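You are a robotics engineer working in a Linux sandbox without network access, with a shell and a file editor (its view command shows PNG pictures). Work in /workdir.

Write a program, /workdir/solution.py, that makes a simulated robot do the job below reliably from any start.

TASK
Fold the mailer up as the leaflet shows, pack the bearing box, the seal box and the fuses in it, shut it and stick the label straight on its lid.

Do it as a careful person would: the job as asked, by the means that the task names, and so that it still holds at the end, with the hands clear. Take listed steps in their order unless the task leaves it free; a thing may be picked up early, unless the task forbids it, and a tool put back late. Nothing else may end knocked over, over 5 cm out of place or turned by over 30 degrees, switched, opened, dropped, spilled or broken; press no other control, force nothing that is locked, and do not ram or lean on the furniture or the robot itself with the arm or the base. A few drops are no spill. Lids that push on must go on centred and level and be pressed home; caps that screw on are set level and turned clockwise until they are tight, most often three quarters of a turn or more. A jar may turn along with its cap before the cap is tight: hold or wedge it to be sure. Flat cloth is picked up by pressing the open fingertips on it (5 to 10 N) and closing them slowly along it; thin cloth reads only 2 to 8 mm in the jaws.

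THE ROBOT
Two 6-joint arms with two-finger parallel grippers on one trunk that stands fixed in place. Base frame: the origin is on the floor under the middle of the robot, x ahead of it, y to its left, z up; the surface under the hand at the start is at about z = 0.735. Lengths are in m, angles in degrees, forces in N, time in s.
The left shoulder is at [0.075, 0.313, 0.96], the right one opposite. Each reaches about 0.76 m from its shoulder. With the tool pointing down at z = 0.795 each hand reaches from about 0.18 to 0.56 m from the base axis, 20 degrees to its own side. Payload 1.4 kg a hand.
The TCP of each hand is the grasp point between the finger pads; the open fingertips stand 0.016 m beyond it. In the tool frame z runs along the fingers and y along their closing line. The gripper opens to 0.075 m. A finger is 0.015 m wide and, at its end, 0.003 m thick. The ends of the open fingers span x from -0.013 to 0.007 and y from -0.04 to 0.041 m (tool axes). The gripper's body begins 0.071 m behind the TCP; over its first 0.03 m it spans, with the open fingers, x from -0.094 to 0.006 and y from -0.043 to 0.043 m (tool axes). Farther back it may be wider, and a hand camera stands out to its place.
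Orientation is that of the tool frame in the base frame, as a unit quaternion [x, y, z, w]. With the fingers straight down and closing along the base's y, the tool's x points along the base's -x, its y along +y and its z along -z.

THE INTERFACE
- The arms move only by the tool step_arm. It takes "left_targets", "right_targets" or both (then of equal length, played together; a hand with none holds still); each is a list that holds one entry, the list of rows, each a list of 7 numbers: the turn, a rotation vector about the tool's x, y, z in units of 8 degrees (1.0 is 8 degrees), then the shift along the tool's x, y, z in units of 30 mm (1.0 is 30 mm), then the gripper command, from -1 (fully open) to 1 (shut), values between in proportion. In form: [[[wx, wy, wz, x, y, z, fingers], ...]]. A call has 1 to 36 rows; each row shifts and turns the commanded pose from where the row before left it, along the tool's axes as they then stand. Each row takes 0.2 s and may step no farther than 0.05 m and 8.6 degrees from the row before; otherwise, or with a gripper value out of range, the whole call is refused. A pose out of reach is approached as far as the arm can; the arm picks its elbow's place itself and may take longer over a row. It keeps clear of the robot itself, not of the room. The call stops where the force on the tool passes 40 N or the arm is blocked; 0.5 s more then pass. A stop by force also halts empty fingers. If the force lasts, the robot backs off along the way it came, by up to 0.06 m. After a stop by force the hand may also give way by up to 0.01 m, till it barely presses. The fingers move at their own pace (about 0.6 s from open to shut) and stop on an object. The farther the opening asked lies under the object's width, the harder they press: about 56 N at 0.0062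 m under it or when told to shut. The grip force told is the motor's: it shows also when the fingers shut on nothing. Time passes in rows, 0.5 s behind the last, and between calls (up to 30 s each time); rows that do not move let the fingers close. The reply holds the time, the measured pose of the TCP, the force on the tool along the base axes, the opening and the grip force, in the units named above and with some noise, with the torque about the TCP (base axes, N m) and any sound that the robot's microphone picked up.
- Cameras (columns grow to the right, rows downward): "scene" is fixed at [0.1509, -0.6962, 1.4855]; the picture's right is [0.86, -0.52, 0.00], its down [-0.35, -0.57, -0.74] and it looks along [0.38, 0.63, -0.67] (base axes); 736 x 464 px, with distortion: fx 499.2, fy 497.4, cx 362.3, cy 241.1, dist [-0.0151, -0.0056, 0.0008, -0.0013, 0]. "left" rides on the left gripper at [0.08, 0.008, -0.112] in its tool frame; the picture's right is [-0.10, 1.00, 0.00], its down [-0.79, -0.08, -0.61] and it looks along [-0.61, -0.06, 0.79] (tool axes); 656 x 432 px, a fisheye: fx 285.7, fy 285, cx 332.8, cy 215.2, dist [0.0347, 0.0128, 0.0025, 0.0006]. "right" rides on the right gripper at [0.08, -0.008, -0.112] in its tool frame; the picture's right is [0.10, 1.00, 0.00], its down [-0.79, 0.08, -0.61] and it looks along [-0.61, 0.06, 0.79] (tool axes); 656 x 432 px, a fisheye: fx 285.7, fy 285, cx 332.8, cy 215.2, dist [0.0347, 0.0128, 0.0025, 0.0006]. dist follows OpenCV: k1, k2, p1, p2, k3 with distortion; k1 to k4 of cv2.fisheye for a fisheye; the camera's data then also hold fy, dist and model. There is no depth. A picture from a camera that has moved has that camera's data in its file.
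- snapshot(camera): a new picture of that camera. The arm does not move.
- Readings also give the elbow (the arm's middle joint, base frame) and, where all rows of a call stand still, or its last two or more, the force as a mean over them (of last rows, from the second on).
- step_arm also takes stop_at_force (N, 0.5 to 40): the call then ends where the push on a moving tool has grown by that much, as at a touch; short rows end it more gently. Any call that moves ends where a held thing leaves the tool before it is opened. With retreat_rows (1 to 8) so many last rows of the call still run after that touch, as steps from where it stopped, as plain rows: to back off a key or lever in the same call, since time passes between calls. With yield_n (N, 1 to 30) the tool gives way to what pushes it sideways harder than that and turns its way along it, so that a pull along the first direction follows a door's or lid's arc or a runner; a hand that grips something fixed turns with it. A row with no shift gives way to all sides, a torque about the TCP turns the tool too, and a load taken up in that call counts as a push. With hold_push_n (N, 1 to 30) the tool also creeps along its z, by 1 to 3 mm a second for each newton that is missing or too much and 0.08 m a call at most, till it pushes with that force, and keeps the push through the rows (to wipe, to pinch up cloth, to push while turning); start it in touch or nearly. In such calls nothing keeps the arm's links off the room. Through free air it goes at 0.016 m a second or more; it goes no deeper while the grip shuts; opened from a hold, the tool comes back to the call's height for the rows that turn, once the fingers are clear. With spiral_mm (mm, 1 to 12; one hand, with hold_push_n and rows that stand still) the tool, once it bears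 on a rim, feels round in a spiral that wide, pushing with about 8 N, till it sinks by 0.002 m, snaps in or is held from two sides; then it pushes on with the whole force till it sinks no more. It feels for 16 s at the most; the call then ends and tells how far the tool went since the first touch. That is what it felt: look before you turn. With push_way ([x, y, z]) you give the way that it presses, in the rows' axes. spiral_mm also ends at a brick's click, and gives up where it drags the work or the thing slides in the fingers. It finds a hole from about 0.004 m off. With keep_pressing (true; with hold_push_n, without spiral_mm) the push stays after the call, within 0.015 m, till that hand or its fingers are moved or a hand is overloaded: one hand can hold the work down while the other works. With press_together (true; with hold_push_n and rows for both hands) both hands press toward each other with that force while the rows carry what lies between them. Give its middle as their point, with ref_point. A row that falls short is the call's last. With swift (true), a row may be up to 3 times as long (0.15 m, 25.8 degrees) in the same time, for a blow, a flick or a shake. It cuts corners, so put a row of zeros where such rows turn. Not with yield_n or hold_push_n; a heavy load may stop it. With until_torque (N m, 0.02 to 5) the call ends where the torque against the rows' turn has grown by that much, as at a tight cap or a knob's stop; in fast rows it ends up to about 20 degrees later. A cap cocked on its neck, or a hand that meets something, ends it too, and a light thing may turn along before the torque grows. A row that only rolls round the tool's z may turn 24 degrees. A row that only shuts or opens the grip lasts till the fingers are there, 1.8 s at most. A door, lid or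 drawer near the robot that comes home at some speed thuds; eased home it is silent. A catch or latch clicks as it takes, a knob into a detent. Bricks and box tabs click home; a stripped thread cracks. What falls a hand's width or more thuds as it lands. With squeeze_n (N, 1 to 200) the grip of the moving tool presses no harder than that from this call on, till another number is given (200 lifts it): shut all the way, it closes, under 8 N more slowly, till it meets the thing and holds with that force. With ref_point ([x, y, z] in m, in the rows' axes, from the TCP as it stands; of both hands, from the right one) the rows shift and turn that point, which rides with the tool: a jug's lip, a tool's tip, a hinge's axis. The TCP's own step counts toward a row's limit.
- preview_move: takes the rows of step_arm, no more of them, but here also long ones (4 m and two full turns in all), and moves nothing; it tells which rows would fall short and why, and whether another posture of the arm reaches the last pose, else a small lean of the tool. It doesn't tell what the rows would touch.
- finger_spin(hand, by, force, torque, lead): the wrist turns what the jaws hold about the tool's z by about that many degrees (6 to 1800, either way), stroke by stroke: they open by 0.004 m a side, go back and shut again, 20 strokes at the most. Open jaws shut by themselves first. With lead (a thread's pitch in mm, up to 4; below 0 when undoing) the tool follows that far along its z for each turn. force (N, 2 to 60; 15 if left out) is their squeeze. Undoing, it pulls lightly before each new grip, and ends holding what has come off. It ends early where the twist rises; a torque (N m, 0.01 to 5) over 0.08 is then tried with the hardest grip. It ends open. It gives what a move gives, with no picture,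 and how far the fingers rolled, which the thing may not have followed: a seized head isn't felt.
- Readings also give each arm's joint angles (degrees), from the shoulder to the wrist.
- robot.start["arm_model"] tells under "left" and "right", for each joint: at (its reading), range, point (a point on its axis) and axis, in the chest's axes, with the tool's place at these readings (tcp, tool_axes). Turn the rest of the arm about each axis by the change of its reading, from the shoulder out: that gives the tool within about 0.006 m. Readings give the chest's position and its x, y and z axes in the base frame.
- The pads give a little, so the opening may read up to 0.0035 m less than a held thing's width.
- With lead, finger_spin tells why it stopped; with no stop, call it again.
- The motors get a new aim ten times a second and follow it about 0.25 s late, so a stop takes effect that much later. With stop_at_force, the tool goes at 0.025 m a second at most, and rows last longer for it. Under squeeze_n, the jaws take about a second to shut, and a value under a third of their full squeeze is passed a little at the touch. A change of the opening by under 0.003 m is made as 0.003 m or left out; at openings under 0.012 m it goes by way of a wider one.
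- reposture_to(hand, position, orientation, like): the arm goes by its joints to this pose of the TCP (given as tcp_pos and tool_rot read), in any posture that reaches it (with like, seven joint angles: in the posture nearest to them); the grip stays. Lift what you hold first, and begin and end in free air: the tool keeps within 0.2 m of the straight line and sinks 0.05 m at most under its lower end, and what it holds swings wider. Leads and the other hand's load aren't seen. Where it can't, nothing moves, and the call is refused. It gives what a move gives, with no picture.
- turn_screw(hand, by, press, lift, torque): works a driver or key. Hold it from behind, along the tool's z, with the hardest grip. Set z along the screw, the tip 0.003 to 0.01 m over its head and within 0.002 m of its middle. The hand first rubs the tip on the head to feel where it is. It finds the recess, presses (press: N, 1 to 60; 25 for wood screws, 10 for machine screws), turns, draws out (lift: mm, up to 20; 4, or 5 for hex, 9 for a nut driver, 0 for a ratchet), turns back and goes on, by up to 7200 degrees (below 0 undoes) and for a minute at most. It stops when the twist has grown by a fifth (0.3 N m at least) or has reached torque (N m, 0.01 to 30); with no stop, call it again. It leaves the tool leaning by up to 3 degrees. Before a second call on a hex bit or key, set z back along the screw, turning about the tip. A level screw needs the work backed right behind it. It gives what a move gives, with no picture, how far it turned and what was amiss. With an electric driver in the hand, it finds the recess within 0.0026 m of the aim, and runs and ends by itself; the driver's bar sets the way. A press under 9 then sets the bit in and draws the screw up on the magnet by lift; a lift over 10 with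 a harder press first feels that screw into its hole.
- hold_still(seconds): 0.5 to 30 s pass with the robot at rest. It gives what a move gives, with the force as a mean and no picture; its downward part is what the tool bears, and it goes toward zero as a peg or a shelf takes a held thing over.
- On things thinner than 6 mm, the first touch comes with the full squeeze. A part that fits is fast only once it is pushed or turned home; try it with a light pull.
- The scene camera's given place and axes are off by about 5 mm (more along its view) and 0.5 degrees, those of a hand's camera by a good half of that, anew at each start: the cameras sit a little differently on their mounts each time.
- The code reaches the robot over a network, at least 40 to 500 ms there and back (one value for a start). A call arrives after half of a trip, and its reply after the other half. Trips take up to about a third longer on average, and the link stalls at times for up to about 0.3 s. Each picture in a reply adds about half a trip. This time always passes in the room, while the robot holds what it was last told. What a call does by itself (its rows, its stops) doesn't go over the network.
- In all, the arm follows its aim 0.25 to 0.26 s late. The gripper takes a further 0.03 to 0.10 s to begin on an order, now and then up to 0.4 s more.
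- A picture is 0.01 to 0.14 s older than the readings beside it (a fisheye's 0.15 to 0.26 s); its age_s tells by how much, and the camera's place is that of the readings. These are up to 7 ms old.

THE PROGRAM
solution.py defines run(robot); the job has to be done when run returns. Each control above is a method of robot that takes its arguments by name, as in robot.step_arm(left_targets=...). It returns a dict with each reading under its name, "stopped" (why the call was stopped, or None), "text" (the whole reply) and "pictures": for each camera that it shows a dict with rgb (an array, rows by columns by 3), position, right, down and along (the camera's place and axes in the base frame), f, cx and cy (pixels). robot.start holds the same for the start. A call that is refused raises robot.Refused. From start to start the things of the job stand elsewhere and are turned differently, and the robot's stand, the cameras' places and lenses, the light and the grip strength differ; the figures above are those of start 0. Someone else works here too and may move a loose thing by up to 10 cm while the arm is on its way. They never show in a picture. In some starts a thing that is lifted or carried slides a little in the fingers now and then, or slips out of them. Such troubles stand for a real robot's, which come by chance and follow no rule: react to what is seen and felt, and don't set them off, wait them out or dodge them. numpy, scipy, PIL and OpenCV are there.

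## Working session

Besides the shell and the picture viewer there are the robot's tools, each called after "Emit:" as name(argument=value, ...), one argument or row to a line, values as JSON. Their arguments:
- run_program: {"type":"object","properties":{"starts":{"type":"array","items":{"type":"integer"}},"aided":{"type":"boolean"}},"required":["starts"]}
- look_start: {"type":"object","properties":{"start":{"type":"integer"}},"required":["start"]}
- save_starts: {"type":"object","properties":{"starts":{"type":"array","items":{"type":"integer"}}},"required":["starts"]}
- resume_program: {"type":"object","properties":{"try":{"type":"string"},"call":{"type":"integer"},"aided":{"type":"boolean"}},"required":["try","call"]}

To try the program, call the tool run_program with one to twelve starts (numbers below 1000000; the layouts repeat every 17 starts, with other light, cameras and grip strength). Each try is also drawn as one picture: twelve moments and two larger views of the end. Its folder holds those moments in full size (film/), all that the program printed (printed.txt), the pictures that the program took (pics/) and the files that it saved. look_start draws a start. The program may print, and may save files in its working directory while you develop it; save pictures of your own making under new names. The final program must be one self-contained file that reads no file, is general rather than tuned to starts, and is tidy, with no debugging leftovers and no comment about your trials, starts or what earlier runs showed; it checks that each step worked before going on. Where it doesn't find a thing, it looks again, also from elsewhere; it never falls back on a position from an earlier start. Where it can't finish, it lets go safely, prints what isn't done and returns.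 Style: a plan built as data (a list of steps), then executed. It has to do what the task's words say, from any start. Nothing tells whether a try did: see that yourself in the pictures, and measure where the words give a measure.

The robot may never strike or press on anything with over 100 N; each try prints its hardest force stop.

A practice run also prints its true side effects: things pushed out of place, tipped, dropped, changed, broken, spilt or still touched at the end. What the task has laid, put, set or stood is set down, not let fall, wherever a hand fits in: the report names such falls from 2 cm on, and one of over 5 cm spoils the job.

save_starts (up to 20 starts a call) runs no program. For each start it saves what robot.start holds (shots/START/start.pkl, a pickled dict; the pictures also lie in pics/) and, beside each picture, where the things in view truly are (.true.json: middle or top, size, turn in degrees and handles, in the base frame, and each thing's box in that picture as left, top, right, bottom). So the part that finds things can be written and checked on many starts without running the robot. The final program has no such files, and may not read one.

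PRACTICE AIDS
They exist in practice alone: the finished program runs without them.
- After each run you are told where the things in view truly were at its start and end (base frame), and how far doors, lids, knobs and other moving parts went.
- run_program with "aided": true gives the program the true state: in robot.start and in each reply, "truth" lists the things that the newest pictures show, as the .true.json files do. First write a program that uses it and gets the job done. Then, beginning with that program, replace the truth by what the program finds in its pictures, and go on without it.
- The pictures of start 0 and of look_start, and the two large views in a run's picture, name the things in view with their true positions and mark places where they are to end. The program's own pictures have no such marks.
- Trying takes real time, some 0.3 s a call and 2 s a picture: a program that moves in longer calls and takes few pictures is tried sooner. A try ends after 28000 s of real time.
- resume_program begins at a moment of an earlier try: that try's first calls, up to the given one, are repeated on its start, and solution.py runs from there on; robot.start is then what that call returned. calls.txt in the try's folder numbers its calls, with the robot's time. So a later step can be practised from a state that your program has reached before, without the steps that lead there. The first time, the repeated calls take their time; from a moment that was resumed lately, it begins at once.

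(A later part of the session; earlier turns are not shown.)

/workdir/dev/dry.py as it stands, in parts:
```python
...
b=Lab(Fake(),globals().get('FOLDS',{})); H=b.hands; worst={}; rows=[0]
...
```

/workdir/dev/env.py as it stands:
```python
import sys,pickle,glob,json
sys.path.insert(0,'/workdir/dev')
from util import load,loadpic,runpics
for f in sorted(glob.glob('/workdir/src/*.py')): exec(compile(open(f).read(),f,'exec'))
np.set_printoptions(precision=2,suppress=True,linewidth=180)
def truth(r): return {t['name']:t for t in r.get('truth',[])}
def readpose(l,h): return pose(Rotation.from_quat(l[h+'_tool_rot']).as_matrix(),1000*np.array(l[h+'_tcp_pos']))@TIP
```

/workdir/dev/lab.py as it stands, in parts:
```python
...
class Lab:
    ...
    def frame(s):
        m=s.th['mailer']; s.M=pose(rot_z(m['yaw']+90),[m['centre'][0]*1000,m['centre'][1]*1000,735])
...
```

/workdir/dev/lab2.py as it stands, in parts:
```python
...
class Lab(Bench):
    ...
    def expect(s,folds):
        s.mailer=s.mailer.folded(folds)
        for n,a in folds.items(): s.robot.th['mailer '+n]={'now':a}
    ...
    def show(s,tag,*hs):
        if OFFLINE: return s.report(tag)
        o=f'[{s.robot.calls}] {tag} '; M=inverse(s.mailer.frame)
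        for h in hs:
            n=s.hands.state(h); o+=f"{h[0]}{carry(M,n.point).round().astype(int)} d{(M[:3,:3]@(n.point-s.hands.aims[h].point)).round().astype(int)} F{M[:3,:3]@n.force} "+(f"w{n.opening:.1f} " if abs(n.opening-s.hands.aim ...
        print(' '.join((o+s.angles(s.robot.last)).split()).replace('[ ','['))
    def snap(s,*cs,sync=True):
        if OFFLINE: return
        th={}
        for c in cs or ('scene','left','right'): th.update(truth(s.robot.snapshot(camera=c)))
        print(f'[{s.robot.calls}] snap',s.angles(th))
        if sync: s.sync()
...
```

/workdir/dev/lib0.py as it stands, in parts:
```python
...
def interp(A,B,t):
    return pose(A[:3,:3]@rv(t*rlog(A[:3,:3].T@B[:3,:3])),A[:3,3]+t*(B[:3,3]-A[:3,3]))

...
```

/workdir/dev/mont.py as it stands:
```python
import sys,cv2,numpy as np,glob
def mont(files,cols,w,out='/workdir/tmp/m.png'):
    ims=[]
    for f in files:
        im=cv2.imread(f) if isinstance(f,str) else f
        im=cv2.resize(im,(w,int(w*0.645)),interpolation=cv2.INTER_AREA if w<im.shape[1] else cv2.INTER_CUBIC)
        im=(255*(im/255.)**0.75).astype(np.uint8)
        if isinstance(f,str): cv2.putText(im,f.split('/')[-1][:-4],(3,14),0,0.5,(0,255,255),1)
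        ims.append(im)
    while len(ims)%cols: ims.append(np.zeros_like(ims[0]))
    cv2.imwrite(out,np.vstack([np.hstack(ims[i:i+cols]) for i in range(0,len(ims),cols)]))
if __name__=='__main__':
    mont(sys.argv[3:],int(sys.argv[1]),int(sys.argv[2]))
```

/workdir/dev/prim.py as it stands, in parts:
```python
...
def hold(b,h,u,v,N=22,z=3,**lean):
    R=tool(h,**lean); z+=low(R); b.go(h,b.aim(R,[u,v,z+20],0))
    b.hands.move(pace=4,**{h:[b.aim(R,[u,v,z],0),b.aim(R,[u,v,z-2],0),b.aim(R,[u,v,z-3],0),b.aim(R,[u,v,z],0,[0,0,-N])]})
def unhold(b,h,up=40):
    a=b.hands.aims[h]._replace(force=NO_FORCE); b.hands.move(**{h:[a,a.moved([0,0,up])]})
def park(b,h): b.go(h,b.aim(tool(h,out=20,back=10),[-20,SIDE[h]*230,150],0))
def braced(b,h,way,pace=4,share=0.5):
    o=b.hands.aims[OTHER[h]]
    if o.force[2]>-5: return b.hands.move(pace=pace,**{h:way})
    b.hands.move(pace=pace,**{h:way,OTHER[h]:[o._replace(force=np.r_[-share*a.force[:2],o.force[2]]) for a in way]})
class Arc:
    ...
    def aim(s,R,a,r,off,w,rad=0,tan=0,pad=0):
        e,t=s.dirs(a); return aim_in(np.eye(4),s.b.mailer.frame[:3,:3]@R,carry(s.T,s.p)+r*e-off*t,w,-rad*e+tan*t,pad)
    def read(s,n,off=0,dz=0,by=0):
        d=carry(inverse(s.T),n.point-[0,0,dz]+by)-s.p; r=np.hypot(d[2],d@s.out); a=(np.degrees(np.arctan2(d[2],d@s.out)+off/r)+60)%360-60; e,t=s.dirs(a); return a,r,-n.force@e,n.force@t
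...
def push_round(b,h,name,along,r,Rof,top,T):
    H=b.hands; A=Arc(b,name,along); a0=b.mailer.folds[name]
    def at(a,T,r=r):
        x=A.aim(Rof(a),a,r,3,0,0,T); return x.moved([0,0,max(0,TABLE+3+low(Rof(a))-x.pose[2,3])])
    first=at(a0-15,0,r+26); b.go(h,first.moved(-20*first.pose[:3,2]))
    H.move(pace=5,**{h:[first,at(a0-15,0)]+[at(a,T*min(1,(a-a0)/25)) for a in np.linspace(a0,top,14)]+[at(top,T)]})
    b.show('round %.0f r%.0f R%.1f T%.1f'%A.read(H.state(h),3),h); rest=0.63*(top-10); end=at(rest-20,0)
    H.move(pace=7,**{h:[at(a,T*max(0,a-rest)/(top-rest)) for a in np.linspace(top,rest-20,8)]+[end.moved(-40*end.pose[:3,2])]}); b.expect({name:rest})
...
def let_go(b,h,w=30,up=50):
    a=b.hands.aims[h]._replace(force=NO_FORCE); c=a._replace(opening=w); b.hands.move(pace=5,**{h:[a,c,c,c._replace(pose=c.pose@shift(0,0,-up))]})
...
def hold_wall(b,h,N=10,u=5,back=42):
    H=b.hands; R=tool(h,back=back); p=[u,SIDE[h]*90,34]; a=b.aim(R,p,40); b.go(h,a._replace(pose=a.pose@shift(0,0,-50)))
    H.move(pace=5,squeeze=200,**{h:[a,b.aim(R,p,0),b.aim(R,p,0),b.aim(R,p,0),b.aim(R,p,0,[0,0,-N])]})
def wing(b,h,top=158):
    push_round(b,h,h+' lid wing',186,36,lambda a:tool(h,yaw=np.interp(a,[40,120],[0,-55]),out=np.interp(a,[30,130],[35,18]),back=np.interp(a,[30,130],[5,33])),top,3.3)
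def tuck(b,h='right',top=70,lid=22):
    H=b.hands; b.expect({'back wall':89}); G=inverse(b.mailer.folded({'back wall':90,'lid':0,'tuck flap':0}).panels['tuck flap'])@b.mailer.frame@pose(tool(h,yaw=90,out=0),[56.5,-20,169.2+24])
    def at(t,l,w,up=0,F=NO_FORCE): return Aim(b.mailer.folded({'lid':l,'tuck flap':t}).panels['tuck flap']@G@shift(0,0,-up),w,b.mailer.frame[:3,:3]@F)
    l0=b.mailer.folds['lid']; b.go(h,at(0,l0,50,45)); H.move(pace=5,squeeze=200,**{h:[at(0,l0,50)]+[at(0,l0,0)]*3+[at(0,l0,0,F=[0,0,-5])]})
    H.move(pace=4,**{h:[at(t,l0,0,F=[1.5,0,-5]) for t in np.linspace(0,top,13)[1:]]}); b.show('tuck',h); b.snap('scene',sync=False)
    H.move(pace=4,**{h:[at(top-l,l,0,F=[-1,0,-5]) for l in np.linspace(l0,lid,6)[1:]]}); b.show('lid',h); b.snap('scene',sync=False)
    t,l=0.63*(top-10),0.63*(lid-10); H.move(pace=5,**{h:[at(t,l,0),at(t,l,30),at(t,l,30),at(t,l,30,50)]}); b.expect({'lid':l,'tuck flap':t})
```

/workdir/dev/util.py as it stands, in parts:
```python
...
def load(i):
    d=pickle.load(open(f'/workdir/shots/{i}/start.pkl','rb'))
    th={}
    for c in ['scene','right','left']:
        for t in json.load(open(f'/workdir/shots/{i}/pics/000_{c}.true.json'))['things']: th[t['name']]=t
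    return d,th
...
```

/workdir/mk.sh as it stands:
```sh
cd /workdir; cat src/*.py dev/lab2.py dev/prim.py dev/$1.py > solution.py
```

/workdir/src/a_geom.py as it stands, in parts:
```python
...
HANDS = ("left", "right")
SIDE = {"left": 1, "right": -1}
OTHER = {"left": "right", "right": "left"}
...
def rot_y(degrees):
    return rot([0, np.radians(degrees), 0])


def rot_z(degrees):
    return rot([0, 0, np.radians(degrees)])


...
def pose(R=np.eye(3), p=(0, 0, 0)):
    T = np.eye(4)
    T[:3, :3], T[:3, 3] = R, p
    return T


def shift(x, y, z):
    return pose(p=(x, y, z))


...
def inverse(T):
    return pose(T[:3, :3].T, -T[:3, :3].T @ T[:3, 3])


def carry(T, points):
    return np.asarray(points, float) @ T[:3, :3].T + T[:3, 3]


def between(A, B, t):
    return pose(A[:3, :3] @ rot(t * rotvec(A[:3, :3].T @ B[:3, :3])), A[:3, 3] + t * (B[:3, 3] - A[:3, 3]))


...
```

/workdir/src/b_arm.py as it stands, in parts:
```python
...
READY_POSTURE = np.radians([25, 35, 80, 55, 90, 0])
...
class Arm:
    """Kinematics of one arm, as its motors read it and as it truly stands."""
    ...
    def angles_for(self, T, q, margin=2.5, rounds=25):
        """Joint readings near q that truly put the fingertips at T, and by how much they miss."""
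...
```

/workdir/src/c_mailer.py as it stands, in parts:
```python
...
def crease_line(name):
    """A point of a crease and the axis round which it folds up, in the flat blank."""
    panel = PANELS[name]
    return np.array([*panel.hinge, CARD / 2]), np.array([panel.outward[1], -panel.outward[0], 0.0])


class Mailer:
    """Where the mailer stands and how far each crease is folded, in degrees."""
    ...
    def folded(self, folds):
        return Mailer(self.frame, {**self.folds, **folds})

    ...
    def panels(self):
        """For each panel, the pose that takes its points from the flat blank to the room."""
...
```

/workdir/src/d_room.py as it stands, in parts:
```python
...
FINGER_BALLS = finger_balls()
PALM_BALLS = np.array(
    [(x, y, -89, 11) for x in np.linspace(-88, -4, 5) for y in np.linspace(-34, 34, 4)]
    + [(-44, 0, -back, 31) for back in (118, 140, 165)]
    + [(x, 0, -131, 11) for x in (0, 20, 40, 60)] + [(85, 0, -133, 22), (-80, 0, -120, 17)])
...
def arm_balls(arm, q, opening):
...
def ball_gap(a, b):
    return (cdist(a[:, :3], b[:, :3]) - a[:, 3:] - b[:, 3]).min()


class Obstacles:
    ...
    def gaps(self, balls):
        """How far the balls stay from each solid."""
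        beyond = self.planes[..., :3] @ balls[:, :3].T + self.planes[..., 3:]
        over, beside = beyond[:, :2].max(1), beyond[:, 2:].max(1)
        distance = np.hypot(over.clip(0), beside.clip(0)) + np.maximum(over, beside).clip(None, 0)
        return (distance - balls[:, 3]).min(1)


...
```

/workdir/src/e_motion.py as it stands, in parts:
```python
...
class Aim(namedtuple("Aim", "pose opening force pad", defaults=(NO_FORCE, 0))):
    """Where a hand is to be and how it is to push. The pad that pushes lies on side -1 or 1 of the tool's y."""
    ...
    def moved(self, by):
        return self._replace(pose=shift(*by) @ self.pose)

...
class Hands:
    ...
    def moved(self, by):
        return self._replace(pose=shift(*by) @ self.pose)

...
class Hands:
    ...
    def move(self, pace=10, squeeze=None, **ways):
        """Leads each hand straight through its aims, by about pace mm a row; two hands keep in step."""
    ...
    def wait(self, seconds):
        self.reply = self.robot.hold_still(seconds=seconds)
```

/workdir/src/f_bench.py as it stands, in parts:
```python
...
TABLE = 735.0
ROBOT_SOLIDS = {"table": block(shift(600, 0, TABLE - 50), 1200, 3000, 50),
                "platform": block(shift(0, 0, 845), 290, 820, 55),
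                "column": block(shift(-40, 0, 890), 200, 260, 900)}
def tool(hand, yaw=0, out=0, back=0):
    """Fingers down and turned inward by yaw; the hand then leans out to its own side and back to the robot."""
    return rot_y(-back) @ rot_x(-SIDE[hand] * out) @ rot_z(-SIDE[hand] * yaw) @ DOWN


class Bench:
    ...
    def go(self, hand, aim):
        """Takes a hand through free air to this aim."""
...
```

```bash
cd /workdir && cat > dev/t.py <<'E'
exec(open('/workdir/dev/env.py').read())
s,_=load(0); A={h:Arm(s,h) for h in HANDS}; h='right'; O=Obstacles(ROBOT_SOLIDS)
for x in (378,420):
  F=shift(x,-85,735)
  for out in (0,20,40,60,80):
    o=f'x{x} out{out}: '
    for t in (-20,-10,0,10,20,40,60,80,90,100,120,140):
        T=F@shift(56.5,-30,169)@pose(rot_y(-t))@pose(tool(h,yaw=90,out=out),[0,0,24]); q,m=A[h].angles_for(T,READY_POSTURE*[-SIDE[h],1,1,1,1,1]); g=O.gaps(arm_balls(A[h],q,0)[np.r_[:-12,-8:0]]).min()
        o+=f' {t}:'+('--' if m>1 else f'{g:.0f}')
    print(o)
E
python3 dev/t.py
```

```text
x378 out0:  -20:-- -10:-- 0:170 10:134 20:103 40:58 60:45 80:36 90:-- 100:-- 120:-- 140:--
x378 out20:  -20:-- -10:194 0:152 10:113 20:79 40:62 60:55 80:22 90:-- 100:-- 120:-- 140:--
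x378 out40:  -20:-- -10:185 0:145 10:107 20:91 40:88 60:76 80:-- 90:-- 100:-- 120:-- 140:--
x378 out60:  -20:220 -10:187 0:153 10:123 20:109 40:106 60:102 80:-- 90:-- 100:-- 120:-- 140:--
x378 out80:  -20:213 -10:199 0:177 10:156 20:139 40:123 60:120 80:-- 90:-- 100:-- 120:-- 140:--
x420 out0:  -20:-- -10:-- 0:-- 10:167 20:134 40:87 60:73 80:60 90:-- 100:-- 120:-- 140:--
x420 out20:  -20:-- -10:-- 0:188 10:149 20:114 40:67 60:59 80:46 90:-- 100:-- 120:-- 140:--
x420 out40:  -20:-- -10:221 0:182 10:145 20:112 40:92 60:85 80:-- 90:-- 100:-- 120:-- 140:--
x420 out60:  -20:-- -10:221 0:189 10:159 20:133 40:108 60:109 80:-- 90:-- 100:-- 120:-- 140:--
x420 out80:  -20:213 -10:230 0:209 10:189 20:173 40:155 60:158 80:124 90:-- 100:-- 120:-- 140:--
```

```bash
cd /workdir && sed -i 's/tool(h,yaw=90,out=0),\[56.5,-20/tool(h,yaw=90,out=25),[56.5,-10/' dev/prim.py; sh mk.sh e15; python3 dev/dry.py e15 | cut -c1-150 | tail -3; tail -1 runs/038_start0/calls.txt
```

```text
tuck l:l=4 l:tf=4 l:llw=4 r:tf=-5 r:rlw=0 r:J4=2
lid 
time 138.0
127 331.8 s hold_still
```

Emit:
resume_program(
  try="038_start0",
  call=127,
  aided=true,
)

```text
start 0: the program ran to its end; ended at 478 s after 61 calls; force stops 0; side effects: none; picture: runs/039_start0/film.png
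truly, at the start (base frame, m): mailer middle [0.364, -0.08, 0.736], turned -92.0 degrees; bearing box middle [0.63, 0.273, 0.753], turned 65.0 degrees; mailer inside top [0.368, -0.08, 0.738], turned -92.0 degrees; seal box middle [0.562, 0.324, 0.758], turned 54.0 degrees; fuses middle [0.493, 0.375, 0.755], turned 64.0 degrees; label middle [0.409, -0.417, 0.81], turned -79.0 degrees; mailer front wall middle [0.279, -0.077, 0.736], turned to 0.0 degrees (shut 90.0, open 0.0); mailer right front ear middle [0.276, -0.192, 0.736], turned to -0.0 degrees (shut 90.0, open 0.0); mailer right outer wall middle [0.36, -0.202, 0.736], turned to -0.0 degrees (shut 90.0, open 0.0); mailer right wall top middle [0.358, -0.235, 0.736], turned to 0.0 degrees (shut 90.0, open 0.0); mailer back wall middle [0.449, -0.083, 0.736], turned to -0.0 degrees (shut 90.0, open 0.0); mailer right inner wall middle [0.357, -0.267, 0.736], turned to 0.0 degrees (shut 90.0, open 0.0); mailer right back ear middle [0.444, -0.198, 0.736], turned to 0.0 degrees (shut 90.0, open 0.0); mailer left front ear middle [0.283, 0.038, 0.736], turned to -0.0 degrees (shut 90.0, open 0.0); mailer left outer wall middle [0.368, 0.042, 0.736], turned to -0.0 degrees (shut 90.0, open 0.0); mailer left wall top middle [0.369, 0.075, 0.736], turned to 0.0 degrees (shut 90.0, open 0.0)
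truly, at the end (base frame, m): mailer middle [0.319, -0.072, 0.736], turned -89.0 degrees; bearing box middle [0.63, 0.273, 0.753], turned 65.0 degrees; mailer inside top [0.323, -0.072, 0.738], turned -89.0 degrees; seal box middle [0.562, 0.324, 0.758], turned 54.0 degrees; fuses middle [0.493, 0.375, 0.755], turned 64.0 degrees; label middle [0.409, -0.417, 0.81], turned -79.0 degrees; mailer tuck flap middle [0.338, -0.071, 0.922], turned to 31.7 degrees (shut 90.0, open 0.0); mailer lid middle [0.365, -0.071, 0.849], turned to 8.7 degrees (shut 90.0, open 0.0); mailer right lid wing middle [0.365, -0.174, 0.849], turned to 3.0 degrees (shut 90.0, open 0.0); mailer right wall top middle [0.32, -0.162, 0.795], turned to 80.4 degrees (shut 90.0, open 0.0); mailer left lid wing middle [0.362, 0.032, 0.849], turned to 1.4 degrees (shut 90.0, open 0.0); mailer right inner wall middle [0.32, -0.158, 0.767], turned to 98.8 degrees (shut 90.0, open 0.0); mailer front wall middle [0.262, -0.073, 0.765], turned to 89.4 degrees (shut 90.0, open 0.0); mailer right front ear middle [0.288, -0.162, 0.764], turned to 89.5 degrees (shut 90.0, open 0.0); mailer right outer wall middle [0.32, -0.165, 0.766], turned to 89.6 degrees (shut 90.0, open 0.0); mailer left wall top middle [0.317, 0.018, 0.795], turned to 82.7 degrees (shut 90.0, open 0.0)
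truly, parts that move: mailer front wall turns from 90 (shut) to 0 (open) degrees: 0 at the start, 0 to 89.4 on the way, 89.4 at the end; mailer right front ear turns from 90 (shut) to 0 (open) degrees: -0 at the start, -0 to 90 on the way, 89.5 at the end; mailer right outer wall turns from 90 (shut) to 0 (open) degrees: -0 at the start, -0 to 90.4 on the way, 89.6 at the end; mailer right wall top turns from 90 (shut) to 0 (open) degrees: 0 at the start, 0 to 98.6 on the way, 80.4 at the end; mailer back wall turns from 90 (shut) to 0 (open) degrees: -0 at the start, -0 to 91.2 on the way, 91.2 at the end; mailer right inner wall turns from 90 (shut) to 0 (open) degrees: 0 at the start, 0 to 107.9 on the way, 98.8 at the end; mailer right back ear turns from 90 (shut) to 0 (open) degrees: 0 at the start, 0 to 90 on the way, 89.5 at the end; mailer left front ear turns from 90 (shut) to 0 (open) degrees: -0 at the start, -0 to 90.1 on the way, 89.5 at the end
[3] snap lfe=90 liw=99 low=90 lwt=80 rbe=75 rfe=78 row=12
[9] up r[-14 -125 104] d[1 3 2] F[0.2 1. -0.1] rfe=87 riw=7 row=69 rwt=8 M[0 -3 3] 0 t1
[10] (90, 108) g0 r[-15 -87 107] d[0 3 -1] F[-0.1 1.2 0.5] rfe=90 row=90 rwt=9 M[0 -3 3] 0 t1
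[11] (70, 104) g0 r[-16 -71 100] d[-1 -1 -4] F[-0.3 2.1 -0.8] riw=14 rwt=26 M[0 -3 2] 0 t0
[12] (52, 88) g0 r[-17 -55 85] d[-2 -3 -3] F[0.2 1.5 -2. ] rbe=90 rwt=52 M[-1 -3 1] 0 t0
[13] (42, 62) g0 r[-17 -48 58] d[-2 -6 -4] F[-0.3 0.3 -2. ] w68.8 riw=12 rwt=86 M[-1 -3 1] 0 t0
[14] (48, 40) g1 r[-16 -53 36] d[-1 -5 -4] F[-0.2 -1.1 -1.9] w68.8 riw=27 rwt=99 M[-1 -3 1] 0 t0
[15] (62, 26) g0 r[-16 -67 24] d[-1 -5 -2] F[0.3 -1. -2.5] riw=52 M[-1 -3 1] 0 t0
[16] (74, 20) g1 r[-15 -76 20] d[0 -2 0] F[0.7 -2.1 -2.9] riw=65 rwt=96 M[-1 -4 1] 0 t0
[17] (90, 20) g57 r[-14 -94 20] d[1 -4 0] F[0.3 0.8 -4.5] w8.6 riw=108 rwt=72 M[0 -4 1] 0 t0
[18] (90, 20) g56 r[-14 -94 20] d[1 -4 0] F[0.3 0.8 -4.5] w8.6 M[0 -4 1] 0 t0
[19] snap lbe=90 M[ 0 -4  1] 0 t0
[20] open r[-23 -96 13] d[-8 -6 -7] F[0. 0.5 -0.9] riw=101 rwt=78 M[0 -4 2] 0 t0
[24] snap bw=86 fw=87 M[ 0 -4  2] 0 t0
[28] snap 
   >> the left forearm leant on something, up to 9 N
   >> the left forearm leant on something, up to 9 N
[33] round 190 r36 R-0.7 T0.6 r[69 -46 147] d[21 4 16] F[0.6 0.6 -0.9] liw=97 lwt=83 riw=99 rlw=3 rwt=80 M[-22 3 52] -11 t33
   >> the left forearm leant on something, up to 8 N
   >> the left forearm leant on something, up to 5 N
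[38] snap bw=91 M[-28  -1   1] -11 t0
   >> heard: click, click
[44] round 196 r38 R0.7 T-0.8 l[61 45 152] d[23 -5 22] F[-1. 0.4 0.5] fw=89 l=4 M[-20 -14 3] 8 t1
[49] snap l=1 M[-34   5   1] 15 t0
[53] tuck r[37 -10 176] d[2 0 -1] F[-0.4 -0.3 -4.2] w2.2 l=5 tf=65 M[5 0 3] 0 t1
[54] snap  M[5 0 3] 0 t1
[55] lid r[-6 -10 167] d[-2 0 -4] F[0.3 0.4 -4. ] w2.2 l=24 tf=42 M[4 0 1] 0 t0
[56] snap  M[4 0 1] 0 t0
[60] snap l=9 tf=32 M[5 0 1] 0 t0
```

```bash
cd /workdir && ls runs/039_start0/film; sed -n '153,175p' runs/039_start0/calls.txt | tr '\n' ';'; python3 - <<'E'
import pickle
L=pickle.load(open('/workdir/runs/039_start0/log.pkl','rb'))
for i in (28,29,30,31,32,33):
    l=L[i]; print(i+1,l.get('left_tcp_pos'),l.get('left_ft_force'),l.get('left_joint angles'))
for i in (38,39,40,41,42,43):
    l=L[i]; print(i+1,l.get('right_tcp_pos'),l.get('right_ft_force'),l.get('right_joint angles'))
E
```

```text
00_272s.png
01_290s.png
02_324s.png
03_332s.png
04_369s.png
05_378s.png
06_405s.png
07_413s.png
08_446s.png
09_466s.png
10_476s.png
11_478s.png
153 383.1 s snapshot;154 383.4 s snapshot;155 383.6 s snapshot;156 389.1 s step_arm;157 392.2 s step_arm;158 396.6 s step_arm;159 404.5 s step_arm;160 405.8 s step_arm;161 410.7 s step_arm;162 413.2 s step_arm;163 413.4 s snapshot;164 413.7 s snapshot;165 414.0 s snapshot;166 418.2 s step_arm;167 424.1 s step_arm;168 427.2 s step_arm;169 429.5 s step_arm;170 437.6 s step_arm;171 438.9 s step_arm;172 443.8 s step_arm;173 446.3 s step_arm;174 446.5 s snapshot;175 446.8 s snapshot;29 [0.3527, 0.0018, 0.8404] [-1.2, 0.9, 0.1] [38.9, 23.5, 0.0, 112.9, 17.7, 62.2, -49.1]
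30 [0.3494, 0.0051, 0.8155] [0.3, -1.5, 16.9] [39.1, 26.5, 0.0, 114.8, 14.1, 62.6, -49.7]
31 [0.3497, 0.0055, 0.8157] [0.2, -0.2, 17.1] [39.0, 26.5, 0.0, 114.8, 14.2, 62.6, -49.7]
32 [0.3503, 0.023, 0.8073] [0.6, 1.2, 6.7] [38.4, 26.7, 0.0, 115.2, 16.3, 66.0, -49.7]
33 [0.3503, 0.0229, 0.8073] [-0.9, 1.2, 8.1] [38.4, 26.7, 0.0, 115.2, 16.3, 66.0, -49.7]
34 [0.3503, 0.0227, 0.8071] [0.8, 1.0, 10.2] [38.4, 26.7, 0.0, 115.2, 16.2, 66.0, -49.7]
39 [0.3854, -0.2063, 0.909] [0.3, -0.4, -0.5] [1.1, 10.7, 0.0, 114.2, 38.8, 65.0, 25.1]
40 [0.3002, -0.1743, 0.8269] [0.0, 0.2, 0.3] [17.6, 1.8, 0.0, 142.1, 19.0, 61.6, -55.5]
41 [0.2933, -0.1818, 0.8022] [1.7, 0.3, 11.7] [17.6, 5.8, 0.0, 144.5, 14.5, 63.4, -55.4]
42 [0.2932, -0.1816, 0.8022] [1.0, -0.1, 12.4] [17.7, 5.8, 0.0, 144.6, 14.5, 63.4, -55.4]
43 [0.2619, -0.2019, 0.7857] [-1.4, 0.1, 1.9] [17.6, 7.3, 0.0, 146.7, 18.4, 66.7, -55.4]
44 [0.2616, -0.202, 0.7856] [-0.7, -0.6, 2.5] [17.6, 7.3, 0.0, 146.7, 18.4, 66.7, -55.4]
```

```bash
cd /workdir && python3 dev/mont.py 2 620 runs/039_start0/film/06_405s.png runs/039_start0/film/11_478s.png
```

```text
(no output)
```

View /workdir/tmp/m.png

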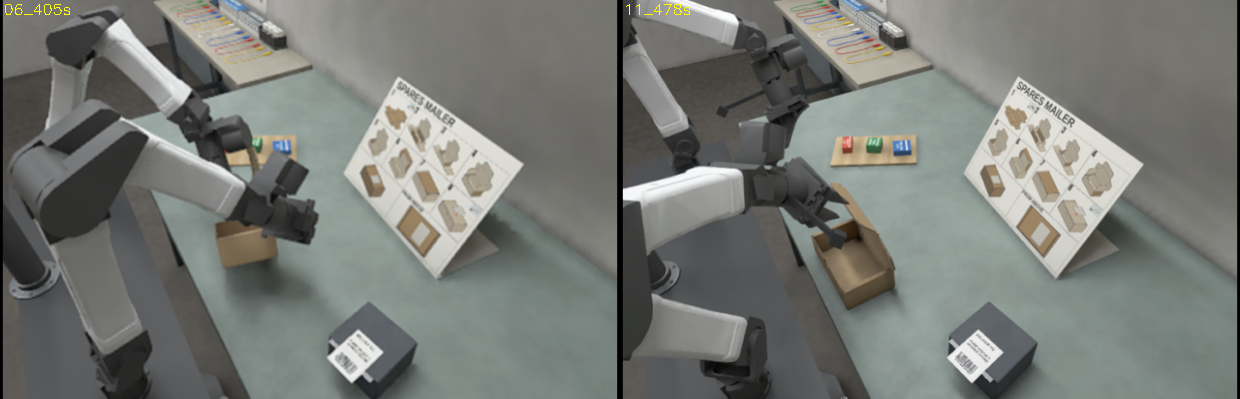

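```bash
cd /workdir
cat > dev/t.py <<'E'
exec(open('/workdir/dev/env.py').read())
s,_=load(0); A={h:Arm(s,h) for h in HANDS}; O=Obstacles(ROBOT_SOLIDS); h='left'; o='right'
def ik(h,T): return A[h].angles_for(T,READY_POSTURE*[-SIDE[h],1,1,1,1,1])
for tilt in (30,):
 for x in (320,360,400):
  for y in (-40,0,50):
    r=f'tilt{tilt} x{x} y{y}:'
    for psi in (0,-20,-40,-60):
        M=Mailer(pose(rot_z(psi),[x,y,735]),{'back wall':90}); G=inverse(M.panels['left lid wing'])@M.frame@pose(tool(h,yaw=90,out=tilt),[56.5,116,128])
        qo,mo=ik(o,M.frame@pose(tool(o,yaw=90,out=40),[-56.5,-55,38])); B=arm_balls(A[o],qo,0); ok=[]; g=99
        for a in range(0,181,10):
            q,m=ik(h,M.folded({'left lid wing':a}).panels['left lid wing']@G)
            if m<1: ok.append(a); g=min(g,ball_gap(B,arm_balls(A[h],q,0))-15) if a<=160 else g
        r+=f'  psi{psi}: {min(ok,default=-1)}-{max(ok,default=-1)} g{g:.0f} b{O.gaps(B[np.r_[:-12,-8:0]])[1]:.0f}'+('!' if mo>1 else '')
    print(r)
E
python3 dev/t.py
```

```text
tilt30 x320 y-40:  psi0: 0-150 g-26 b94  psi-20: 0-160 g-26 b53  psi-40: 0-180 g-27 b28  psi-60: 30-180 g-26 b20
tilt30 x320 y0:  psi0: 0-150 g-26 b94  psi-20: 0-170 g-27 b53  psi-40: 0-180 g-27 b28  psi-60: 20-180 g-27 b20
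tilt30 x320 y50:  psi0: 0-160 g-29 b94  psi-20: 0-180 g-28 b53  psi-40: 0-180 g-28 b28  psi-60: 20-180 g-28 b20
tilt30 x360 y-40:  psi0: 0-150 g-26 b131  psi-20: 0-160 g-26 b87  psi-40: 10-170 g-26 b57  psi-60: 40-180 g-26 b43
tilt30 x360 y0:  psi0: 0-160 g-35 b131  psi-20: 0-170 g-27 b88  psi-40: 10-180 g-27 b58  psi-60: 30-180 g-27 b44
tilt30 x360 y50:  psi0: 0-160 g-32 b129  psi-20: 0-180 g-28 b88  psi-40: 10-180 g-28 b58  psi-60: 30-180 g-27 b44
tilt30 x400 y-40:  psi0: 0-140 g-26 b169  psi-20: 0-150 g-26 b118  psi-40: 30-160 g-26 b92  psi-60: 50-170 g-26 b77
tilt30 x400 y0:  psi0: 0-150 g-26 b166  psi-20: 0-160 g-27 b118  psi-40: 20-170 g-27 b93  psi-60: 50-180 g-27 b77
tilt30 x400 y50:  psi0: 0-160 g-33 b163  psi-20: 0-170 g-27 b119  psi-40: 20-180 g-28 b93  psi-60: 40-180 g-27 b77
```

```bash
cd /workdir && cat > dev/t.py <<'E'
exec(open('/workdir/dev/env.py').read())
s,_=load(0); A={h:Arm(s,h) for h in HANDS}; O=Obstacles(ROBOT_SOLIDS); h='left'; o='right'; n=len(FINGER_BALLS)*2+len(PALM_BALLS)
def ik(h,T): return A[h].angles_for(T,READY_POSTURE*[-SIDE[h],1,1,1,1,1])
for x,y,psi in ((360,0,-20),(360,-30,-30)):
  for name,P in (('fw55',pose(tool(o,yaw=90,out=55),[-56.5,-60,38])),('fw60',pose(tool(o,yaw=90,out=60),[-56.5,-60,42])),('sw30',pose(tool(o,back=30),[-25,-90,38])),('sw60',pose(tool(o,back=60),[-15,-90,40])),('top',pose(tool(o,back=10,out=35),[-15,-90,61])),('base',pose(tool(o,back=25,out=25),[-15,-45,3]))):
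        M=Mailer(pose(rot_z(psi),[x,y,735]),{'back wall':90}); G=inverse(M.panels['left lid wing'])@M.frame@pose(tool(h,yaw=90,out=30),[56.5,116,128])
        qo,mo=ik(o,M.frame@P); B=arm_balls(A[o],qo,0); r=f'{psi} {name} m{mo:.0f} b{O.gaps(B[np.r_[:-12,-8:0]])[:2].round()}'
        for a in (90,110,130,150,160):
            q,m=ik(h,M.folded({'left lid wing':a}).panels['left lid wing']@G); L=arm_balls(A[h],q,0)
            D=cdist(L[:,:3],B[:,:3])-L[:,3:]-B[:,3]; i,j=np.unravel_index(D.argmin(),D.shape); r+=f' {a}:{D.min()-15:.0f}({i-n},{j-n})'
        print(r)
E
python3 dev/t.py
```

```text
-20 fw55 m0 b[151.  41.] 90:87(-13,-30) 110:55(-2,-60) 130:9(-2,-60) 150:-6(-2,-29) 160:-3(-2,-29)
-20 fw60 m0 b[143.  27.] 90:95(-13,-30) 110:61(-2,-60) 130:12(-2,-60) 150:-3(-2,-29) 160:-3(-2,-29)
-20 sw30 m0 b[187.  88.] 90:15(-13,10) 110:-7(-4,10) 130:-45(-4,10) 150:-32(-2,9) 160:-29(-2,-1)
-20 sw60 m0 b[137.  -2.] 90:26(-2,10) 110:-20(-2,10) 130:-4(-2,10) 150:-2(-2,-27) 160:5(-2,-60)
-20 top m0 b[191. 122.] 90:131(-29,10) 110:103(10,10) 130:59(-2,-10) 150:18(-2,-10) 160:7(-2,-18)
-20 base m0 b[147.  82.] 90:48(-13,10) 110:26(-13,10) 130:-6(-2,10) 150:-57(-2,10) 160:-51(-2,10)
-30 fw55 m0 b[151.  25.] 90:87(-13,-30) 110:55(-2,-60) 130:9(-2,-60) 150:-5(-2,-29) 160:-3(-2,-29)
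-30 fw60 m0 b[143.   9.] 90:95(-13,-30) 110:61(-2,-60) 130:13(-2,-60) 150:-2(-2,-29) 160:-3(-2,-29)
-30 sw30 m0 b[183.  81.] 90:16(-13,10) 110:-17(-2,10) 130:-50(-3,10) 150:-28(-2,-8) 160:-28(-2,-1)
-30 sw60 m0 b[121.  -4.] 90:37(-2,10) 110:1(-2,10) 130:7(-2,-26) 150:-2(-2,-27) 160:6(-2,-60)
-30 top m0 b[191.  95.] 90:126(-25,10) 110:106(10,10) 130:60(-2,-10) 150:18(-2,-10) 160:7(-2,-18)
-30 base m0 b[147.  71.] 90:43(-13,10) 110:23(-13,10) 130:-17(-2,10) 150:-62(-2,10) 160:-42(-2,10)
```

```bash
cd /workdir && python3 - <<'E'
s=open('dev/prim.py').read()
a=s.index('def wing'); c=s.index('def tuck')
s=s[:a]+'''def carry_box(b,h,x,y,psi):
    hold_wall(b,h,N=0,u=-15,back=30); H=b.hands; F=b.mailer.frame; G=pose(rot_z(psi),[x,y,TABLE]); a=H.aims[h]
    H.move(pace=8,**{h:[a._replace(pose=between(F,G,t)@inverse(F)@a.pose) for t in (.25,.5,.75,1,1)]}); b.mailer=Mailer(G,b.mailer.folds); let_go(b,h); b.snap()
def top(b,h,N=18,u=-15): hold(b,h,u=u,v=SIDE[h]*90,z=61,back=10,out=38,N=N); b.show('top',h)
def wing(b,h,most=160):
    H=b.hands; name=h+' lid wing'; s=SIDE[h]; top(b,OTHER[h]); b.expect({'back wall':89})
    G=inverse(b.mailer.folded({'back wall':90,'lid':0,name:0}).panels[name])@b.mailer.frame@pose(tool(h,yaw=90,out=31),[56.5,s*115,126])
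    def at(a,w,up=0): return Aim(b.mailer.folded({name:a}).panels[name]@G@shift(0,0,-up),w)
    a0=b.mailer.folds[name]; b.go(h,at(a0,50,50)); H.move(pace=5,squeeze=200,**{h:[at(a0,50)]+[at(a0,0)]*3}); b.show('wing gripped',h)
    H.move(pace=7,**{h:[at(a,0) for a in np.linspace(a0,most,29)[1:]]}); b.show('wing',h); b.snap('scene',sync=False); b.expect({name:93})
    H.move(pace=7,**{h:[at(a,0) for a in np.linspace(most,96,13)[1:]]+[at(96,20)]*3+[at(96,20,55)]}); unhold(b,OTHER[h]); b.snap()
def shut(b,h='right',V=10,t1=113,r=30):
    H=b.hands; top(b,OTHER[h],20,u=10); l0,t0=b.mailer.folds['lid'],b.mailer.folds['tuck flap']; F=b.mailer.frame
    def at(l,t,Ml,Mt,off=3):
        m=b.mailer.folded({'lid':l,'tuck flap':t}); P=inverse(F)@m.panels['tuck flap']; p=carry(P,[224.2+r,V,1.5-off])
        d=[p-carry(inverse(F)@m.panels[n],crease_line(n)[0]) for n in ('lid','tuck flap')]; f=np.linalg.solve([[-x[2],x[0]] for x in d],[Ml,Mt])
        return b.aim(tool(h,out=15,back=np.interp(l+t,[50,175],[5,50])),p,0,[f[0],0,f[1]])
    b.go(h,at(l0,t0,0,0,20)); H.move(pace=5,**{h:at(l0,t0,0,0)})
    for l,t,Ml,Mt in ((18,65,140,190),(30,90,200,200),(45,t1,200,200),(60,t1,210,200),(70,t1-3,210,190),(76,t1-6,210,170)):
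        braced(b,h,[at(l,t,Ml,Mt)],share=0.3); b.expect({'lid':l,'tuck flap':t}); b.show(f'shut{l},{t}',h); b.snap('scene',sync=False)
    H.move(pace=4,**{h:[at(l,t,0,0,8),at(l,t,0,0,30).moved([0,0,25])]}); b.snap()
'''+s[c:]
open('dev/prim.py','w').write(s)
E
cat > dev/e16.py <<'E'
FOLDS={'front wall':87,'back wall':87,**{f'{h} {n}':a for h in HANDS for n,a in (('front ear',90),('back ear',90),('outer wall',90),('wall top',82),('inner wall',98))}}
AT=[373,-80,-3]
def exp(b):
    b.snap(); wing(b,'right'); park(b,'right'); carry_box(b,'left',365,0,-20); park(b,'left'); wing(b,'left'); park(b,'left'); carry_box(b,'right',390,-30,0)
    b.go('left',b.aim(tool('left',out=20,back=10),[-20,300,170],0)); tuck(b); b.snap(); shut(b); unhold(b,'left'); b.snap(); b.hands.wait(.5)
E
sh mk.sh e16; python3 dev/dry.py e16 | sed 's/ .:.[fb]e=[-0-9]*\| .:.ow=[-0-9]*\| .:.wt=[-0-9]*\| .:.iw=[-0-9]*//g' | cut -c1-150
```

```text
top l:llw=-9
wing gripped l:llw=-4 r:tf=0 r:rlw=-2
wing arms=6 cmd=5 l:llw=-4 r:l=-2 r:tf=-12 r:rlw=-3
top l:llw=-4 r:cmdbody=-7 r:l=-1 r:tf=-12 r:rlw=-4
wing gripped l:tf=0 l:llw=-2 r:cmdbody=-7
wing arms=6 cmd=4 l:l=-2 l:tf=-12 l:llw=-2 r:cmdbody=-7
tuck l:l=-1 l:tf=-12 l:llw=-3 r:cmdbody=-7 r:platform=-1 r:bw=7 r:l=-12 r:tf=-4 r:rlw=-12 r:J4=4
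lid 
top 
shut18,65 r:tf=-5
shut30,90 r:tf=-5
shut45,113 r:tf=-0
shut60,113 r:l=10 r:tf=9
shut70,110 r:l=4 r:tf=3
shut76,107 r:l=1 r:tf=-1
time 164.8
```

```bash
cd /workdir && sed -i 's/^def park(b,h).*/def park(b,h): b.go(h,Aim(pose(tool(h,out=20,back=10),[350,b.mailer.frame[1,3]+SIDE[h]*290,TABLE+180]),0))/; s/def top(b,h,N=18,u=-15): hold(b,h,u=u,v=SIDE\[h\]\*90,z=61,back=10/def top(b,h,N=18,u=-25): hold(b,h,u=u,v=SIDE[h]*90,z=61,back=20/' dev/prim.py; sh mk.sh e16; python3 dev/dry.py e16 | grep -c 'cmdbody\|TROUBLE'
```

```text
4
```

Emit:
resume_program(
  try="039_start0",
  call=155,
  aided=true,
)

```text
start 0: the program ran to its end; ended at 452 s after 28 calls; force stops 0; side effects: none; picture: runs/040_start0/film.png
truly, at the start (base frame, m): mailer middle [0.364, -0.08, 0.736], turned -92.0 degrees; bearing box middle [0.63, 0.273, 0.753], turned 65.0 degrees; mailer inside top [0.368, -0.08, 0.738], turned -92.0 degrees; seal box middle [0.562, 0.324, 0.758], turned 54.0 degrees; fuses middle [0.493, 0.375, 0.755], turned 64.0 degrees; label middle [0.409, -0.417, 0.81], turned -79.0 degrees; mailer front wall middle [0.279, -0.077, 0.736], turned to 0.0 degrees (shut 90.0, open 0.0); mailer right front ear middle [0.276, -0.192, 0.736], turned to -0.0 degrees (shut 90.0, open 0.0); mailer right outer wall middle [0.36, -0.202, 0.736], turned to -0.0 degrees (shut 90.0, open 0.0); mailer right wall top middle [0.358, -0.235, 0.736], turned to 0.0 degrees (shut 90.0, open 0.0); mailer back wall middle [0.449, -0.083, 0.736], turned to -0.0 degrees (shut 90.0, open 0.0); mailer right inner wall middle [0.357, -0.267, 0.736], turned to 0.0 degrees (shut 90.0, open 0.0); mailer right back ear middle [0.444, -0.198, 0.736], turned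 to 0.0 degrees (shut 90.0, open 0.0); mailer left front ear middle [0.283, 0.038, 0.736], turned to -0.0 degrees (shut 90.0, open 0.0); mailer left outer wall middle [0.368, 0.042, 0.736], turned to -0.0 degrees (shut 90.0, open 0.0); mailer left wall top middle [0.369, 0.075, 0.736], turned to 0.0 degrees (shut 90.0, open 0.0)
truly, at the end (base frame, m): mailer middle [0.365, -0.003, 0.736], turned -110.0 degrees; bearing box middle [0.63, 0.273, 0.753], turned 65.0 degrees; mailer inside top [0.368, -0.004, 0.738], turned -110.0 degrees; seal box middle [0.562, 0.324, 0.758], turned 54.0 degrees; fuses middle [0.493, 0.375, 0.755], turned 64.0 degrees; label middle [0.409, -0.417, 0.81], turned -79.0 degrees; mailer right wall top middle [0.334, -0.088, 0.795], turned to 80.0 degrees (shut 90.0, open 0.0); mailer right front ear middle [0.303, -0.077, 0.765], turned to 89.5 degrees (shut 90.0, open 0.0); mailer right outer wall middle [0.333, -0.091, 0.766], turned to 89.6 degrees (shut 90.0, open 0.0); mailer right inner wall middle [0.335, -0.084, 0.767], turned to 99.2 degrees (shut 90.0, open 0.0); mailer right lid wing middle [0.375, -0.098, 0.852], turned to 80.2 degrees (shut 90.0, open 0.0); mailer right back ear middle [0.365, -0.099, 0.765], turned to 89.5 degrees (shut 90.0, open 0.0); mailer front wall middle [0.31, 0.017, 0.765], turned to 87.9 degrees (shut 90.0, open 0.0); mailer lid middle [0.424, -0.025, 0.849], turned to -1.2 degrees (shut 90.0, open 0.0); mailer back wall middle [0.419, -0.023, 0.766], turned to 87.1 degrees (shut 90.0, open 0.0); mailer tuck flap middle [0.433, -0.028, 0.929], turned to -7.9 degrees (shut 90.0, open 0.0)
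truly, parts that move: mailer front wall turns from 90 (shut) to 0 (open) degrees: 0 at the start, 0 to 87.9 on the way, 87.9 at the end; mailer right front ear turns from 90 (shut) to 0 (open) degrees: -0 at the start, -0 to 90 on the way, 89.5 at the end; mailer right outer wall turns from 90 (shut) to 0 (open) degrees: -0 at the start, -0 to 90.4 on the way, 89.6 at the end; mailer right wall top turns from 90 (shut) to 0 (open) degrees: 0 at the start, 0 to 98.6 on the way, 80 at the end; mailer back wall turns from 90 (shut) to 0 (open) degrees: -0 at the start, -0 to 88.8 on the way, 87.1 at the end; mailer right inner wall turns from 90 (shut) to 0 (open) degrees: 0 at the start, 0 to 107.9 on the way, 99.2 at the end; mailer right back ear turns from 90 (shut) to 0 (open) degrees: 0 at the start, 0 to 90 on the way, 89.5 at the end; mailer left front ear turns from 90 (shut) to 0 (open) degrees: -0 at the start, -0 to 89.9 on the way, 89.5 at the end
[3] snap fw=88 lbe=90 lfe=90 liw=99 low=90 lwt=80 rfe=90 riw=100 rwt=79
[5] top l[-25 91 64] d[0 1 1] F[0. -0.6 -14.6] row=90 M[0 0 4] 0 t2
[7] wing gripped r[60 -116 126] d[1 -1 0] F[-0.3 0.1 0.9] w2.2 M[-1 1 4] 0 t1
[8] wing r[36 -53 124] d[-12 -1 -2] F[1.7 -0.1 -1.5] w2.2 l=-2 rlw=153 tf=-22 M[-9 -1 3] -5 t1
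[9] snap  M[-9 -1  3] -5 t1
[14] snap bw=87 rlw=80 tf=-8 M[-6  0  1] -3 t0
[22] snap  M[ 1 -3  1] 0 t0
   >> right hand out of reach, approached as far as the arm can: row 5 (row 5: the arm would meet the robot's body; short by 0.004 m and 0.0 degrees)
TROUBLE a place was out of reach
[25] stop l[-115 267 179] d[-2 -1 -1] F[-0.2 0.3 1.5] r[-24 -92 72] d[0 0 0] F[-0. -0. 0.2]
[28] snap rbe=90
```

```bash
cd /workdir
python3 - <<'E'
s=open('dev/prim.py').read()
a=s.index('def wing'); c=s.index('def shut')
s=s[:a]+'''def clamp_front(b,h,N=12,v=58,out=45):
    H=b.hands; R=tool(h,yaw=90,out=out); p=[-57.5,SIDE[h]*v,39]; a=b.aim(R,p,30); b.go(h,a._replace(pose=a.pose@shift(0,0,-50)))
    H.move(pace=5,squeeze=200,**{h:[a,b.aim(R,p,0),b.aim(R,p,0),b.aim(R,p,0),b.aim(R,p,0,[0,0,-N])]}); b.show('clamp',h)
def wing(b,h,most=105):
    H=b.hands; name=h+' lid wing'; s=SIDE[h]; clamp_front(b,OTHER[h],v=50); b.expect({'back wall':88})
    G=inverse(b.mailer.folded({'back wall':90,'lid':0,name:0}).panels[name])@b.mailer.frame@pose(tool(h,yaw=90,out=35),[56.5,s*113,126])
    def at(a,w,up=0): return Aim(b.mailer.folded({name:a}).panels[name]@G@shift(0,0,-up),w)
    a0=b.mailer.folds[name]; b.go(h,at(a0,50,50)); H.move(pace=5,squeeze=200,**{h:[at(a0,50)]+[at(a0,0)]*3})
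    H.move(pace=7,**{h:[at(a,0) for a in np.linspace(a0,most,19)[1:]]}); b.show('wing',h); b.expect({name:54})
    H.move(pace=7,**{h:[at(a,0) for a in np.linspace(most,58,9)[1:]]+[at(58,20)]*3+[at(58,20,55)]})
    push_round(b,h,name,184,37,lambda a:tool(h,yaw=np.interp(a,[40,120],[-10,-55]),out=np.interp(a,[30,130],[30,18]),back=np.interp(a,[30,150],[15,36])),182,3.7); b.snap(h); let_go(b,OTHER[h]); b.snap()
'''+s[c:]
s=s.replace("H=b.hands; top(b,OTHER[h],20,u=10); l0","H=b.hands; top(b,OTHER[h],20,u=0); l0").replace("rest=0.63*(top-10); end=at(rest-20,0)","rest=0.55*(top-10); end=at(rest-20,0)")
open('dev/prim.py','w').write(s)
E
cat > dev/e16.py <<'E'
FOLDS={'front wall':87,'back wall':87,**{f'{h} {n}':a for h in HANDS for n,a in (('front ear',90),('back ear',90),('outer wall',90),('wall top',82),('inner wall',98))}}
AT=[373,-80,-3]
def exp(b):
    b.snap(); park(b,'left'); carry_box(b,'right',390,-10,0); park(b,'right'); wing(b,'right'); park(b,'left'); wing(b,'left'); park(b,'left')
    tuck(b); b.snap(); shut(b); unhold(b,'left'); b.snap(); b.hands.wait(.5)
E
sh mk.sh e16; python3 dev/dry.py e16 | sed 's/ .:.[fb]e=[-0-9]*\| .:.ow=[-0-9]*\| .:.iw=[-0-9]*//g' | cut -c1-150
```

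```text
clamp l:fw=-1 l:lwt=6 r:l=-1 r:rwt=-5
wing l:fw=-1 l:lwt=6 r:tf=-9 r:rlw=-3
round 182 r37 R0.0 T3.7 l:fw=-1 l:lwt=6 r:l=-6 r:tf=-9 r:rlw=-4
clamp l:fw=-1 l:lwt=6 r:fw=-1 r:l=-4 r:tf=-5 r:rlw=-4 r:rwt=6
wing l:tf=-9 l:llw=-3 r:fw=-1 r:rwt=6
round 182 r37 R0.0 T3.7 l:l=-6 l:tf=-9 l:llw=-4 r:fw=-1 r:rwt=6
tuck l:l=-4 l:tf=-5 l:llw=-4 r:fw=-1 r:tf=-4 r:rwt=6 r:J4=2
lid 
top 
shut18,65 r:tf=-5 r:J4=8
shut30,90 r:tf=-5
shut45,113 r:tf=-0
shut60,113 r:l=10 r:tf=9
shut70,110 r:l=4 r:tf=3
shut76,107 r:l=1 r:tf=-1
time 183.6
```

```bash
cd /workdir && sed -i 's/tool(h,yaw=90,out=35),\[56.5,s\*113,126\]/tool(h,yaw=90,out=45),[56.5,s*113,130]/; s/\[15,36\])),182,3.7/[15,40])),178,3.9/' dev/prim.py; sh mk.sh e16; python3 dev/dry.py e16 | sed 's/ .:.[fb]e=[-0-9]*\| .:.ow=[-0-9]*\| .:.iw=[-0-9]*//g' | cut -c1-150 | head -3
```

```text
clamp l:fw=-1 l:lwt=6 r:l=-1 r:rwt=-5
wing l:fw=-1 l:lwt=6 r:tf=4 r:rlw=1
round 178 r37 R0.0 T3.9 l:fw=-1 l:lwt=6 r:l=-4 r:tf=-1 r:rlw=-4
```

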